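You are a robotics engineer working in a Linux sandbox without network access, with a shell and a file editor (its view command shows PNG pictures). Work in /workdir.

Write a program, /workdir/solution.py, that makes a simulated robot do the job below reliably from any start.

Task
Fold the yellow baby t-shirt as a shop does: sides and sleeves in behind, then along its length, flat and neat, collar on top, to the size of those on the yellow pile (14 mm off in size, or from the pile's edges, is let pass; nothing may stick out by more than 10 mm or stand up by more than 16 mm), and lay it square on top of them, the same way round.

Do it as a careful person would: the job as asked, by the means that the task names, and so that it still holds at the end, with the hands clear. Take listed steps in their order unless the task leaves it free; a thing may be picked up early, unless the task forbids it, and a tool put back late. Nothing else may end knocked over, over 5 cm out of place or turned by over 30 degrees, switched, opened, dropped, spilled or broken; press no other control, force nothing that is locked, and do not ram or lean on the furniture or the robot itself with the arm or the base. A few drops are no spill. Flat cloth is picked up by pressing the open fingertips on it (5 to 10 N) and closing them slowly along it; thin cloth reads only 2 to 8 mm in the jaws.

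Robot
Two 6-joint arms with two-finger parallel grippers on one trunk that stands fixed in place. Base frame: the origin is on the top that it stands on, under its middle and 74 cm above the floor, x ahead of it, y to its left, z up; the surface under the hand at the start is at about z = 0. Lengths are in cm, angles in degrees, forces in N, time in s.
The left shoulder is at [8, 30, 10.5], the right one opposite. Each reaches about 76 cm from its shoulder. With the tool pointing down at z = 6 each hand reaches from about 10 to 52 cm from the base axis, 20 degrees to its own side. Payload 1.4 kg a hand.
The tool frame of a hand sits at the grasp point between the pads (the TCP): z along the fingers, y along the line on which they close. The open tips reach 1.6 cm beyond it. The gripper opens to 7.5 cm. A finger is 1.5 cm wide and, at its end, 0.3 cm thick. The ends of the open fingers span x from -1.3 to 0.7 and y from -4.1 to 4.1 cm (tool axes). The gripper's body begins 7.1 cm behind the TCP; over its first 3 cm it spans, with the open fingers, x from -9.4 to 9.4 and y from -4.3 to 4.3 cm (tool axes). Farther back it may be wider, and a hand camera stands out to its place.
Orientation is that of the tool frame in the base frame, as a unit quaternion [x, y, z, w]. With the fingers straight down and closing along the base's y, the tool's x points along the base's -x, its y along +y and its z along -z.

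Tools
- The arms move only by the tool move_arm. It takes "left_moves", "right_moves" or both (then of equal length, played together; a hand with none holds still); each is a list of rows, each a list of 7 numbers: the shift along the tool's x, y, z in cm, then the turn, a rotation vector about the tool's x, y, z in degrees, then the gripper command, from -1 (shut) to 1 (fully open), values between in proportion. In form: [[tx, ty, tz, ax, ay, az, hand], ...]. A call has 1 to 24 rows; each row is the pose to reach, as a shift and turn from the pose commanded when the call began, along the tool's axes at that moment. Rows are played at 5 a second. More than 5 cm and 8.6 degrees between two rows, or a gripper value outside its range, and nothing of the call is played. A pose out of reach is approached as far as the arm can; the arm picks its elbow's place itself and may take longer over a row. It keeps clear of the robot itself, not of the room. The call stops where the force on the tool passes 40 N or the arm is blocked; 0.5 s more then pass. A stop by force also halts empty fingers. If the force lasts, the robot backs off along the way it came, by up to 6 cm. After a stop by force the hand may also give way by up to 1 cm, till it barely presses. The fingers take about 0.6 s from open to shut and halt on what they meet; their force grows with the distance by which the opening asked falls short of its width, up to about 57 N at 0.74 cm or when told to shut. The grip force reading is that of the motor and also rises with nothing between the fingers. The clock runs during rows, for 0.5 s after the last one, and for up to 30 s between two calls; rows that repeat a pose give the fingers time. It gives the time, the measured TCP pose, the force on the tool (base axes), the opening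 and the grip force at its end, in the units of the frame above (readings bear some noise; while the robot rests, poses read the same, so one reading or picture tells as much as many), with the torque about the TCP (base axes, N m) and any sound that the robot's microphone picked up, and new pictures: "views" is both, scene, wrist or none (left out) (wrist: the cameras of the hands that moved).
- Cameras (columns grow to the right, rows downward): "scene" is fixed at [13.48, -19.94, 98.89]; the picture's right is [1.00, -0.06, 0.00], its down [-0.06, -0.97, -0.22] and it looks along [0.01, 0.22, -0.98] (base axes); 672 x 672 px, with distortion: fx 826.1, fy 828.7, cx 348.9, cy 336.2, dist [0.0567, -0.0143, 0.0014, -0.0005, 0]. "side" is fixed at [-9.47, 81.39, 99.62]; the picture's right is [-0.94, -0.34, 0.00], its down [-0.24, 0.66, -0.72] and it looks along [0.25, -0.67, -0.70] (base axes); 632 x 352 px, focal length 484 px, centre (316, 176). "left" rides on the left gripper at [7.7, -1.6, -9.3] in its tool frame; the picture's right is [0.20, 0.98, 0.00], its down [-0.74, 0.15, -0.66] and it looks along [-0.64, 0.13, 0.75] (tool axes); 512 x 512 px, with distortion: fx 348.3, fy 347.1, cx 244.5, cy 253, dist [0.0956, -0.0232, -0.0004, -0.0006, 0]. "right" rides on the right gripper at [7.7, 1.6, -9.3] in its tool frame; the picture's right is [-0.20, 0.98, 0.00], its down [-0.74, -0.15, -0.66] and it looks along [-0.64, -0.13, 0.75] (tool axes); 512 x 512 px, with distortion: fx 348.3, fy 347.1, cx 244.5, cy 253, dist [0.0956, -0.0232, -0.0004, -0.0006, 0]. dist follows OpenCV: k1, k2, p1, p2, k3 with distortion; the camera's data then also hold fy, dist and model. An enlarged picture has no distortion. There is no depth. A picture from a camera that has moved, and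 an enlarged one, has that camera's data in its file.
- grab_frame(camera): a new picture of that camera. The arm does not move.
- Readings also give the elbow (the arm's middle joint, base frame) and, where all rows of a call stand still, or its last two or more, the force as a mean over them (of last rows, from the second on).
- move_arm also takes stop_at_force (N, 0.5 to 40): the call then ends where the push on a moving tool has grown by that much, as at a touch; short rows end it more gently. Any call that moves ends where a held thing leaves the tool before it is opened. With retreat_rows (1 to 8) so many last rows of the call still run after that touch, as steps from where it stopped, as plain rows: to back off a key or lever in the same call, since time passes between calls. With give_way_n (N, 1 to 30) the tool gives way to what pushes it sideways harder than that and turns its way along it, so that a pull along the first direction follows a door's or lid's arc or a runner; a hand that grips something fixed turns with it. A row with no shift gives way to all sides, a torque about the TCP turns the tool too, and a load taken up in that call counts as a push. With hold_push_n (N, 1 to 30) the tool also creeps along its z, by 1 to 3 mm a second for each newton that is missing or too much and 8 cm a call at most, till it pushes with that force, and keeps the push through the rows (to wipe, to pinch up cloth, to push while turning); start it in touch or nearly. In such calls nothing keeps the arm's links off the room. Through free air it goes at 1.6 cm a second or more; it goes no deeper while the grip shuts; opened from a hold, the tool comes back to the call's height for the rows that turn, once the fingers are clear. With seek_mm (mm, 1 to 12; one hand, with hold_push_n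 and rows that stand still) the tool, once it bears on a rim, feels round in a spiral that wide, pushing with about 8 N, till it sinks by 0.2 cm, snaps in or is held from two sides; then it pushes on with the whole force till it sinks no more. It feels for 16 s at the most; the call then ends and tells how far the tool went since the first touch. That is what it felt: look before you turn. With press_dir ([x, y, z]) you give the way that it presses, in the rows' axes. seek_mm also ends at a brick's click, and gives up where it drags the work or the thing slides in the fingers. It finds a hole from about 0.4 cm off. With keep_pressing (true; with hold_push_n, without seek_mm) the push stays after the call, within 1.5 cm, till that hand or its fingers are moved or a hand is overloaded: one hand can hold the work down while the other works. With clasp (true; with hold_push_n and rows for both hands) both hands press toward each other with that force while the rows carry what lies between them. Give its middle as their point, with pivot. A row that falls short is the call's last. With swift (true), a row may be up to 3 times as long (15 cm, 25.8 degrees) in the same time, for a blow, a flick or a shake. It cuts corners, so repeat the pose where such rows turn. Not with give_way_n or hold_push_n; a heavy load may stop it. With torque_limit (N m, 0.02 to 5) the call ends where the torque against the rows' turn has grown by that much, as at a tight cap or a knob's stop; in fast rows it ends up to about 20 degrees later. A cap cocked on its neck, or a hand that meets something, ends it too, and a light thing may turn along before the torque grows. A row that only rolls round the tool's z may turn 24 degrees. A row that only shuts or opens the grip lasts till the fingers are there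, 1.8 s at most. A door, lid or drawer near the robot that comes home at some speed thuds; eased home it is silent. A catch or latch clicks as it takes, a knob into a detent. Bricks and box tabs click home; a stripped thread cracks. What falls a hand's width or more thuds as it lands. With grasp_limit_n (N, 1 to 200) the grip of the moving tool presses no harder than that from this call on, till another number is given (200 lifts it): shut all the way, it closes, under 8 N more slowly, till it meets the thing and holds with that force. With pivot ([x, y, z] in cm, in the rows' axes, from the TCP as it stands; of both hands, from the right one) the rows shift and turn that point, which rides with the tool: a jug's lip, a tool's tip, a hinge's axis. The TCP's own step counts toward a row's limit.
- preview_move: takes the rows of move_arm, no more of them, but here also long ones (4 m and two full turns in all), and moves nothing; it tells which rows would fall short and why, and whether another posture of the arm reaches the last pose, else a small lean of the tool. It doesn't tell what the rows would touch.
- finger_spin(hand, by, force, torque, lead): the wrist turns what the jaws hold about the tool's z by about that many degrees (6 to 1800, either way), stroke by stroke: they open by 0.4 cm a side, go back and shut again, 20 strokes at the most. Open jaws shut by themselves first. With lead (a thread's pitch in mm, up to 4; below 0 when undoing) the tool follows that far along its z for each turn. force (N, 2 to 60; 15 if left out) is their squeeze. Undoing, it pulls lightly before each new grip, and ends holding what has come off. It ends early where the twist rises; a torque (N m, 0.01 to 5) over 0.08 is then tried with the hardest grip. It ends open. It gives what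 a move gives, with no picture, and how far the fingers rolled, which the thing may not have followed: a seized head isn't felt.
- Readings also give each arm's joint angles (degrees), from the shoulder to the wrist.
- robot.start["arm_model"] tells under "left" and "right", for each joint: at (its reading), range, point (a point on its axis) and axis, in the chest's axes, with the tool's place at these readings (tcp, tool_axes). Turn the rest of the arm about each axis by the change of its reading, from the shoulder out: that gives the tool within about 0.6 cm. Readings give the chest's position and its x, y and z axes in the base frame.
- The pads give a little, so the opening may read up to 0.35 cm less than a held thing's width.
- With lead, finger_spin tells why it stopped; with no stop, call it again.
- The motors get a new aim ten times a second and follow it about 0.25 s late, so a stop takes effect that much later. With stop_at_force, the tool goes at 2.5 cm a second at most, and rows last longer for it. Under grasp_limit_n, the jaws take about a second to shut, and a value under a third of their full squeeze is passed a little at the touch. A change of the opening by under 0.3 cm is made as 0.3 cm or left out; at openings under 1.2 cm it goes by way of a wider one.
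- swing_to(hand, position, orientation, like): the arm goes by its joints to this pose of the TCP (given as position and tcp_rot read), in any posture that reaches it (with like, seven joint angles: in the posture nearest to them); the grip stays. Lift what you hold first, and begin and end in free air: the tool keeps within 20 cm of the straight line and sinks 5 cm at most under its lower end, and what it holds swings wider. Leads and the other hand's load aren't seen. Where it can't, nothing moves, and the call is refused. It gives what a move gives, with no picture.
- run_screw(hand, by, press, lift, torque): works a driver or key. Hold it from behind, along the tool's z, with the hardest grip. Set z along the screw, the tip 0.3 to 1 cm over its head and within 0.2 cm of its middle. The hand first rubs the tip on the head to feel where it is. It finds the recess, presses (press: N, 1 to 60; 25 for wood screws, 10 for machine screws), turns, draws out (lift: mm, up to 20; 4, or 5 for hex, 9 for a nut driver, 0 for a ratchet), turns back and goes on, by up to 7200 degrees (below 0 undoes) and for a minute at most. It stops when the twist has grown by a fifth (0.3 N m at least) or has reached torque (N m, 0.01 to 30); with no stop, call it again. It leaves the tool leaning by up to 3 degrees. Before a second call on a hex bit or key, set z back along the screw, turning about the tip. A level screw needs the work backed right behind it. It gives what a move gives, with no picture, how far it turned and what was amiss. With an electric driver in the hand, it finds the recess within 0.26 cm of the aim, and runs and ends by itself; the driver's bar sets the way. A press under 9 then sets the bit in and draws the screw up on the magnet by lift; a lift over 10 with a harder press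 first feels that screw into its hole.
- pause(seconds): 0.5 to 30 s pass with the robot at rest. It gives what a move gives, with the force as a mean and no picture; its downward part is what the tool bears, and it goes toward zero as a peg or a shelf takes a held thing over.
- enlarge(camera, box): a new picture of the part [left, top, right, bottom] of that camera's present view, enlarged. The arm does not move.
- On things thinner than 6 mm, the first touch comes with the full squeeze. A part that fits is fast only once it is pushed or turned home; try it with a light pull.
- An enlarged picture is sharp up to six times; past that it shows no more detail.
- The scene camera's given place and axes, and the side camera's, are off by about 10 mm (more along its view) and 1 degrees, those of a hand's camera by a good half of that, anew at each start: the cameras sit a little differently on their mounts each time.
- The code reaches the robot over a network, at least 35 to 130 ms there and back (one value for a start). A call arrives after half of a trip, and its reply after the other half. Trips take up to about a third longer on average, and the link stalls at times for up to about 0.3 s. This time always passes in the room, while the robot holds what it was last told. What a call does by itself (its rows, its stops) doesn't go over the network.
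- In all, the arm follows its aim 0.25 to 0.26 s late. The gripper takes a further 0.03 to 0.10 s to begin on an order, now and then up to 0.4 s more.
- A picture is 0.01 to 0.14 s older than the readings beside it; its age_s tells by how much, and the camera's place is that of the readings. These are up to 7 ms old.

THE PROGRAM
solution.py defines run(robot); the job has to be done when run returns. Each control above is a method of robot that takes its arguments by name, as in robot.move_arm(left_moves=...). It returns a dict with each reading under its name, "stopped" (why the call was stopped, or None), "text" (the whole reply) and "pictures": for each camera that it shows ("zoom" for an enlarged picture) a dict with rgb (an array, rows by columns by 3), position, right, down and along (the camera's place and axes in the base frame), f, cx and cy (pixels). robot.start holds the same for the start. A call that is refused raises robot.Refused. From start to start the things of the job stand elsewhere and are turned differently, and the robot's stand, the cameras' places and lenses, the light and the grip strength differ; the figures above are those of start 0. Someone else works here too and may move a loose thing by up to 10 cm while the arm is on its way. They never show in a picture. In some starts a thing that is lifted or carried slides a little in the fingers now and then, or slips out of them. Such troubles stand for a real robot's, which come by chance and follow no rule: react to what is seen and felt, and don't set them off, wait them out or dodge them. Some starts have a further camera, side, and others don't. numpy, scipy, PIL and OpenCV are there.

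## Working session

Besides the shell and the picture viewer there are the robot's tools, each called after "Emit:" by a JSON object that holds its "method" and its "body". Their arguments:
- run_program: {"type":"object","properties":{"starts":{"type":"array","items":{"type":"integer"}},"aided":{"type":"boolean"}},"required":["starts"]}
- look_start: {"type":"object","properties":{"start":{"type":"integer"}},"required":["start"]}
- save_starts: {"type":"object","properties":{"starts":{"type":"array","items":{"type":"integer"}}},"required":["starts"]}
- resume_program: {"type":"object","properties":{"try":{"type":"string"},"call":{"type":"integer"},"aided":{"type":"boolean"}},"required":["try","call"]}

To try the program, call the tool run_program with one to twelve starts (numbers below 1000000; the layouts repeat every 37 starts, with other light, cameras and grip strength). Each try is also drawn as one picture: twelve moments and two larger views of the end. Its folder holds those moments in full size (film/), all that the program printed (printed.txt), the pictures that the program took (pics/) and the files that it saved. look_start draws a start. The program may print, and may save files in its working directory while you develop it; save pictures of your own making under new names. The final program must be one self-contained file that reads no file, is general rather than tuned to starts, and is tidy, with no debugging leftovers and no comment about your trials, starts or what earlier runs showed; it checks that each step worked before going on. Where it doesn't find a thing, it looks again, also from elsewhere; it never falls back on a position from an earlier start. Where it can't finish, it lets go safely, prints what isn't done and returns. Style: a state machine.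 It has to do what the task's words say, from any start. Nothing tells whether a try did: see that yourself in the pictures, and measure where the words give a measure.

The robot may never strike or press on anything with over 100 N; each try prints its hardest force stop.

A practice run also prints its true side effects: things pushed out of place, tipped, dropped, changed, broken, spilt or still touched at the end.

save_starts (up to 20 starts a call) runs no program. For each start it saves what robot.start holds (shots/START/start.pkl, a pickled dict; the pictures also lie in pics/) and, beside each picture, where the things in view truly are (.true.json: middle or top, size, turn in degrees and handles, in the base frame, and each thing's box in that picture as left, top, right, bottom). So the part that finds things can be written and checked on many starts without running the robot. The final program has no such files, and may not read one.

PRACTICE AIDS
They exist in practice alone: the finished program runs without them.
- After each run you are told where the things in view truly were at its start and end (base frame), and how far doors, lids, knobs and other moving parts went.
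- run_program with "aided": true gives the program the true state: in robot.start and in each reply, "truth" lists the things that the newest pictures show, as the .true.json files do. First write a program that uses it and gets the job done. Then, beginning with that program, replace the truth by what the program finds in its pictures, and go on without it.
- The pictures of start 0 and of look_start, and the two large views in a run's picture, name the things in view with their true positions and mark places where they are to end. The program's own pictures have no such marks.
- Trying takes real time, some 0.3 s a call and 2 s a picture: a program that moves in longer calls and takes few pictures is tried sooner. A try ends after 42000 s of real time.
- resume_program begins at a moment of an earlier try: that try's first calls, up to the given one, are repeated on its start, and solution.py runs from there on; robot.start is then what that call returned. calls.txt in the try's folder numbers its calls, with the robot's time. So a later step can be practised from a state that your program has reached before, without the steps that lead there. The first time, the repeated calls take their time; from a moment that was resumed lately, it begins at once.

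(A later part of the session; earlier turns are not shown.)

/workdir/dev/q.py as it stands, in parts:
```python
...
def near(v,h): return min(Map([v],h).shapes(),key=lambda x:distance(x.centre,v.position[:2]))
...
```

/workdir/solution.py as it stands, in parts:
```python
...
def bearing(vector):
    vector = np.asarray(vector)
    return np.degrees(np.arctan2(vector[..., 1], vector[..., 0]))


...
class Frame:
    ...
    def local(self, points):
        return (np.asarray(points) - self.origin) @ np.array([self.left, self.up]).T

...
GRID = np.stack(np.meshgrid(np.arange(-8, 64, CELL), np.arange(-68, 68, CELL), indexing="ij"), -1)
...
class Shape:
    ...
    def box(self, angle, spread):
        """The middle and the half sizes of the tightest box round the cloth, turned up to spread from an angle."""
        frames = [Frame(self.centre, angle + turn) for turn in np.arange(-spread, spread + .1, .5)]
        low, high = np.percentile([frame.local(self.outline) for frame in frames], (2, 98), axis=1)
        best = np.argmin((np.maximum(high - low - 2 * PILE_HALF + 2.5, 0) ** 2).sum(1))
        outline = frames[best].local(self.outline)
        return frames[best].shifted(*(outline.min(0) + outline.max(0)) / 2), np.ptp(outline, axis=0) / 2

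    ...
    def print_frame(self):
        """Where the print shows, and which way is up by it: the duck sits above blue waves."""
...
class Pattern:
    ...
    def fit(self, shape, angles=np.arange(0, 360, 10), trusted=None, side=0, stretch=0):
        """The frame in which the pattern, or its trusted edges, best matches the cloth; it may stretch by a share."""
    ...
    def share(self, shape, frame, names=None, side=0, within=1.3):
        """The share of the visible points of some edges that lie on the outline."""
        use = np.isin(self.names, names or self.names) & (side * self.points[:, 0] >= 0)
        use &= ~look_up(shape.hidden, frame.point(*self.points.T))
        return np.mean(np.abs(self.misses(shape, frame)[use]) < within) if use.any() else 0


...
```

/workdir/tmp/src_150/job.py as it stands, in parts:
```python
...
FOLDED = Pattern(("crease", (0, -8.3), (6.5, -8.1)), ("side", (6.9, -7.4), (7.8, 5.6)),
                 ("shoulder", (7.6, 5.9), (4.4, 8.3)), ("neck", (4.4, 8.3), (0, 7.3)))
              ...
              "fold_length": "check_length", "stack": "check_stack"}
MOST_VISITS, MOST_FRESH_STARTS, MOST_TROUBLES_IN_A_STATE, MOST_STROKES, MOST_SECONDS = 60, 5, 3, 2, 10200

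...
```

View /workdir/tmp/a.jpg

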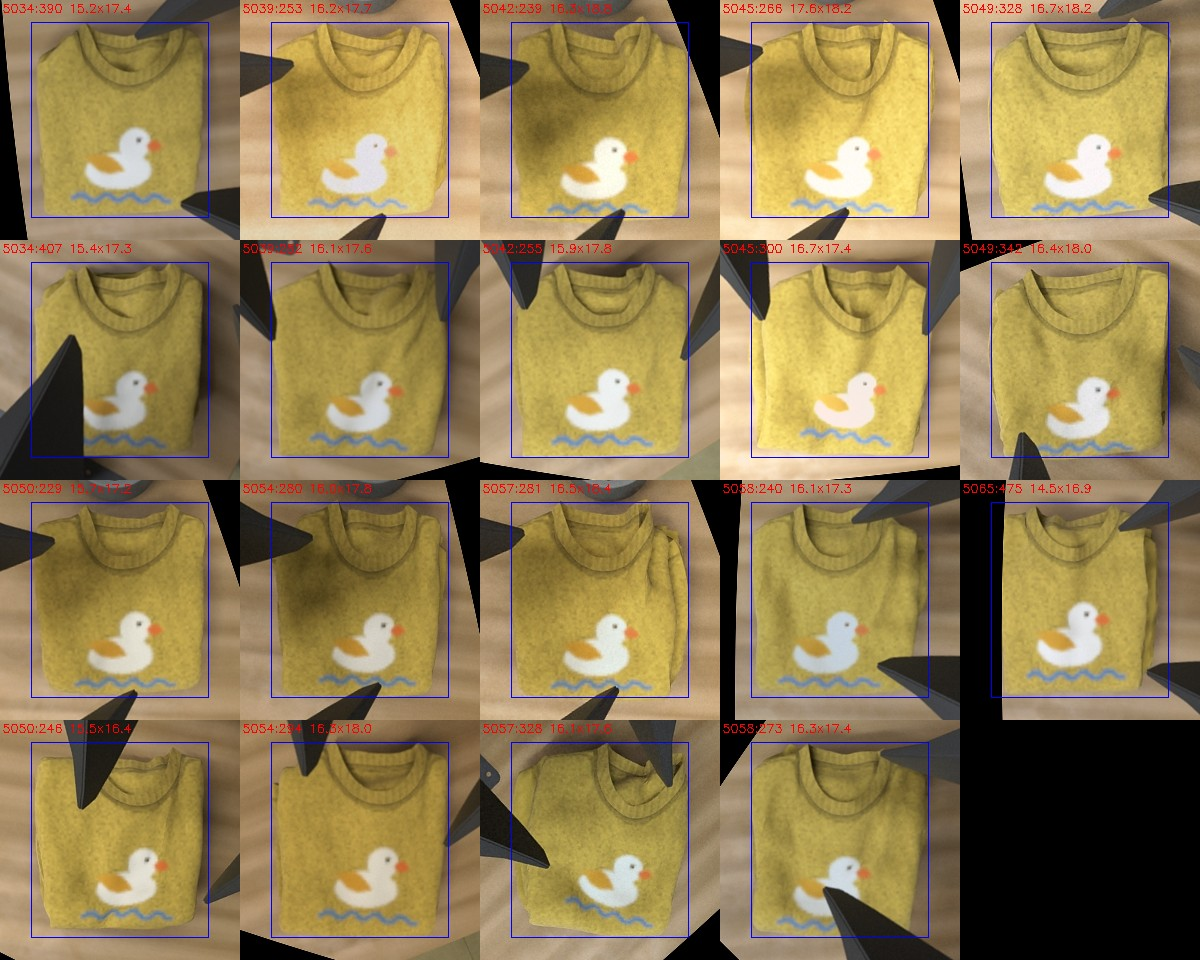

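```bash
cd /workdir && sed -i 's/60, 5, 3, 2, 10200/60, 5, 3, 2, 36000/' src/job.py && python3 dev/build.py && python3 dev/unused.py && diff tmp/sol_150.py solution.py; cat > tmp/f6.py <<'E'
import sys; sys.path.insert(0,'/workdir/dev'); from q import *
R={144:(3000,3002,3006,3017,3020,3024,3028,3033,3035),148:(4033,4037,4039,4041,4044,4048,4057,4062),150:(5034,5039,5042,5045,5049,5050,5054,5057,5058)}
for run,ks in R.items():
  for k in ks:
    W=[p for p in sorted(glob.glob(f'/workdir/runs/{run}_start{k}/pics/*.png')) if 'scene' not in p and 'side' not in p]
    s=near(V(W[-1]),7.2); d=s.print_frame(); a=bearing(s.centre-d.origin); f,h=s.box(a,25)
    c=np.cov(f.local(GRID[s.mask]).T); g=FOLDED.fit(s,a+np.arange(-20,21,10))
    print(k,(2*h).round(1),'shear',round(c[0,1]/c[1,1],2),'share',round(FOLDED.share(s,g,within=1),2),'fill',round(s.area/4/h.prod(),2))
E
timeout 100 python3 tmp/f6.py
```

```text
1983 lines
longest 137 []
1364c1364
< MOST_VISITS, MOST_FRESH_STARTS, MOST_TROUBLES_IN_A_STATE, MOST_STROKES, MOST_SECONDS = 60, 5, 3, 2, 10200
---
> MOST_VISITS, MOST_FRESH_STARTS, MOST_TROUBLES_IN_A_STATE, MOST_STROKES, MOST_SECONDS = 60, 5, 3, 2, 36000
3000 [17.2 16.8] shear -0.02 share 0.81 fill 0.88
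3002 [16.2 18. ] shear -0.01 share 1.0 fill 0.88
3006 [19.1 19.4] shear -0.07 share 0.57 fill 0.84
3017 [18.1 16.8] shear -0.17 share 0.79 fill 0.81
3020 [16.3 16.9] shear -0.06 share 1.0 fill 0.84
3024 [16.9 16.6] shear -0.01 share 0.86 fill 0.87
3028 [16.1 17.8] shear 0.01 share 1.0 fill 0.88
3033 [16.8 17.6] shear -0.05 share 0.7 fill 0.83
3035 [16.4 17.3] shear -0.06 share 0.98 fill 0.87
4033 [16.4 17.7] shear -0.12 share 0.89 fill 0.66
4037 [15.4 16.1] shear -0.18 share 1.0 fill 0.78
4039 [15.5 16.4] shear 0.01 share 1.0 fill 0.87
4041 [16.6 16.1] shear 0.02 share 0.98 fill 0.87
4044 [16.7 17.9] shear 0.05 share 0.86 fill 0.89
4048 [17.3 16.9] shear -0.07 share 0.83 fill 0.85
4057 [16.6 17.2] shear -0.01 share 0.92 fill 0.88
4062 [18.  18.1] shear 0.04 share 0.8 fill 0.84
5034 [15.4 17.3] shear 0.11 share 1.0 fill 0.77
5039 [16.1 17.6] shear -0.0 share 1.0 fill 0.88
5042 [15.9 17.8] shear -0.05 share 1.0 fill 0.88
5045 [16.7 17.4] shear -0.05 share 0.94 fill 0.86
5049 [16.4 18. ] shear -0.04 share 0.94 fill 0.85
5050 [15.5 16.4] shear -0.06 share 1.0 fill 0.86
5054 [16.3 18. ] shear -0.06 share 0.88 fill 0.86
5057 [16.1 17.6] shear 0.03 share 0.98 fill 0.8
5058 [16.3 17.4] shear -0.06 share 1.0 fill 0.81
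```

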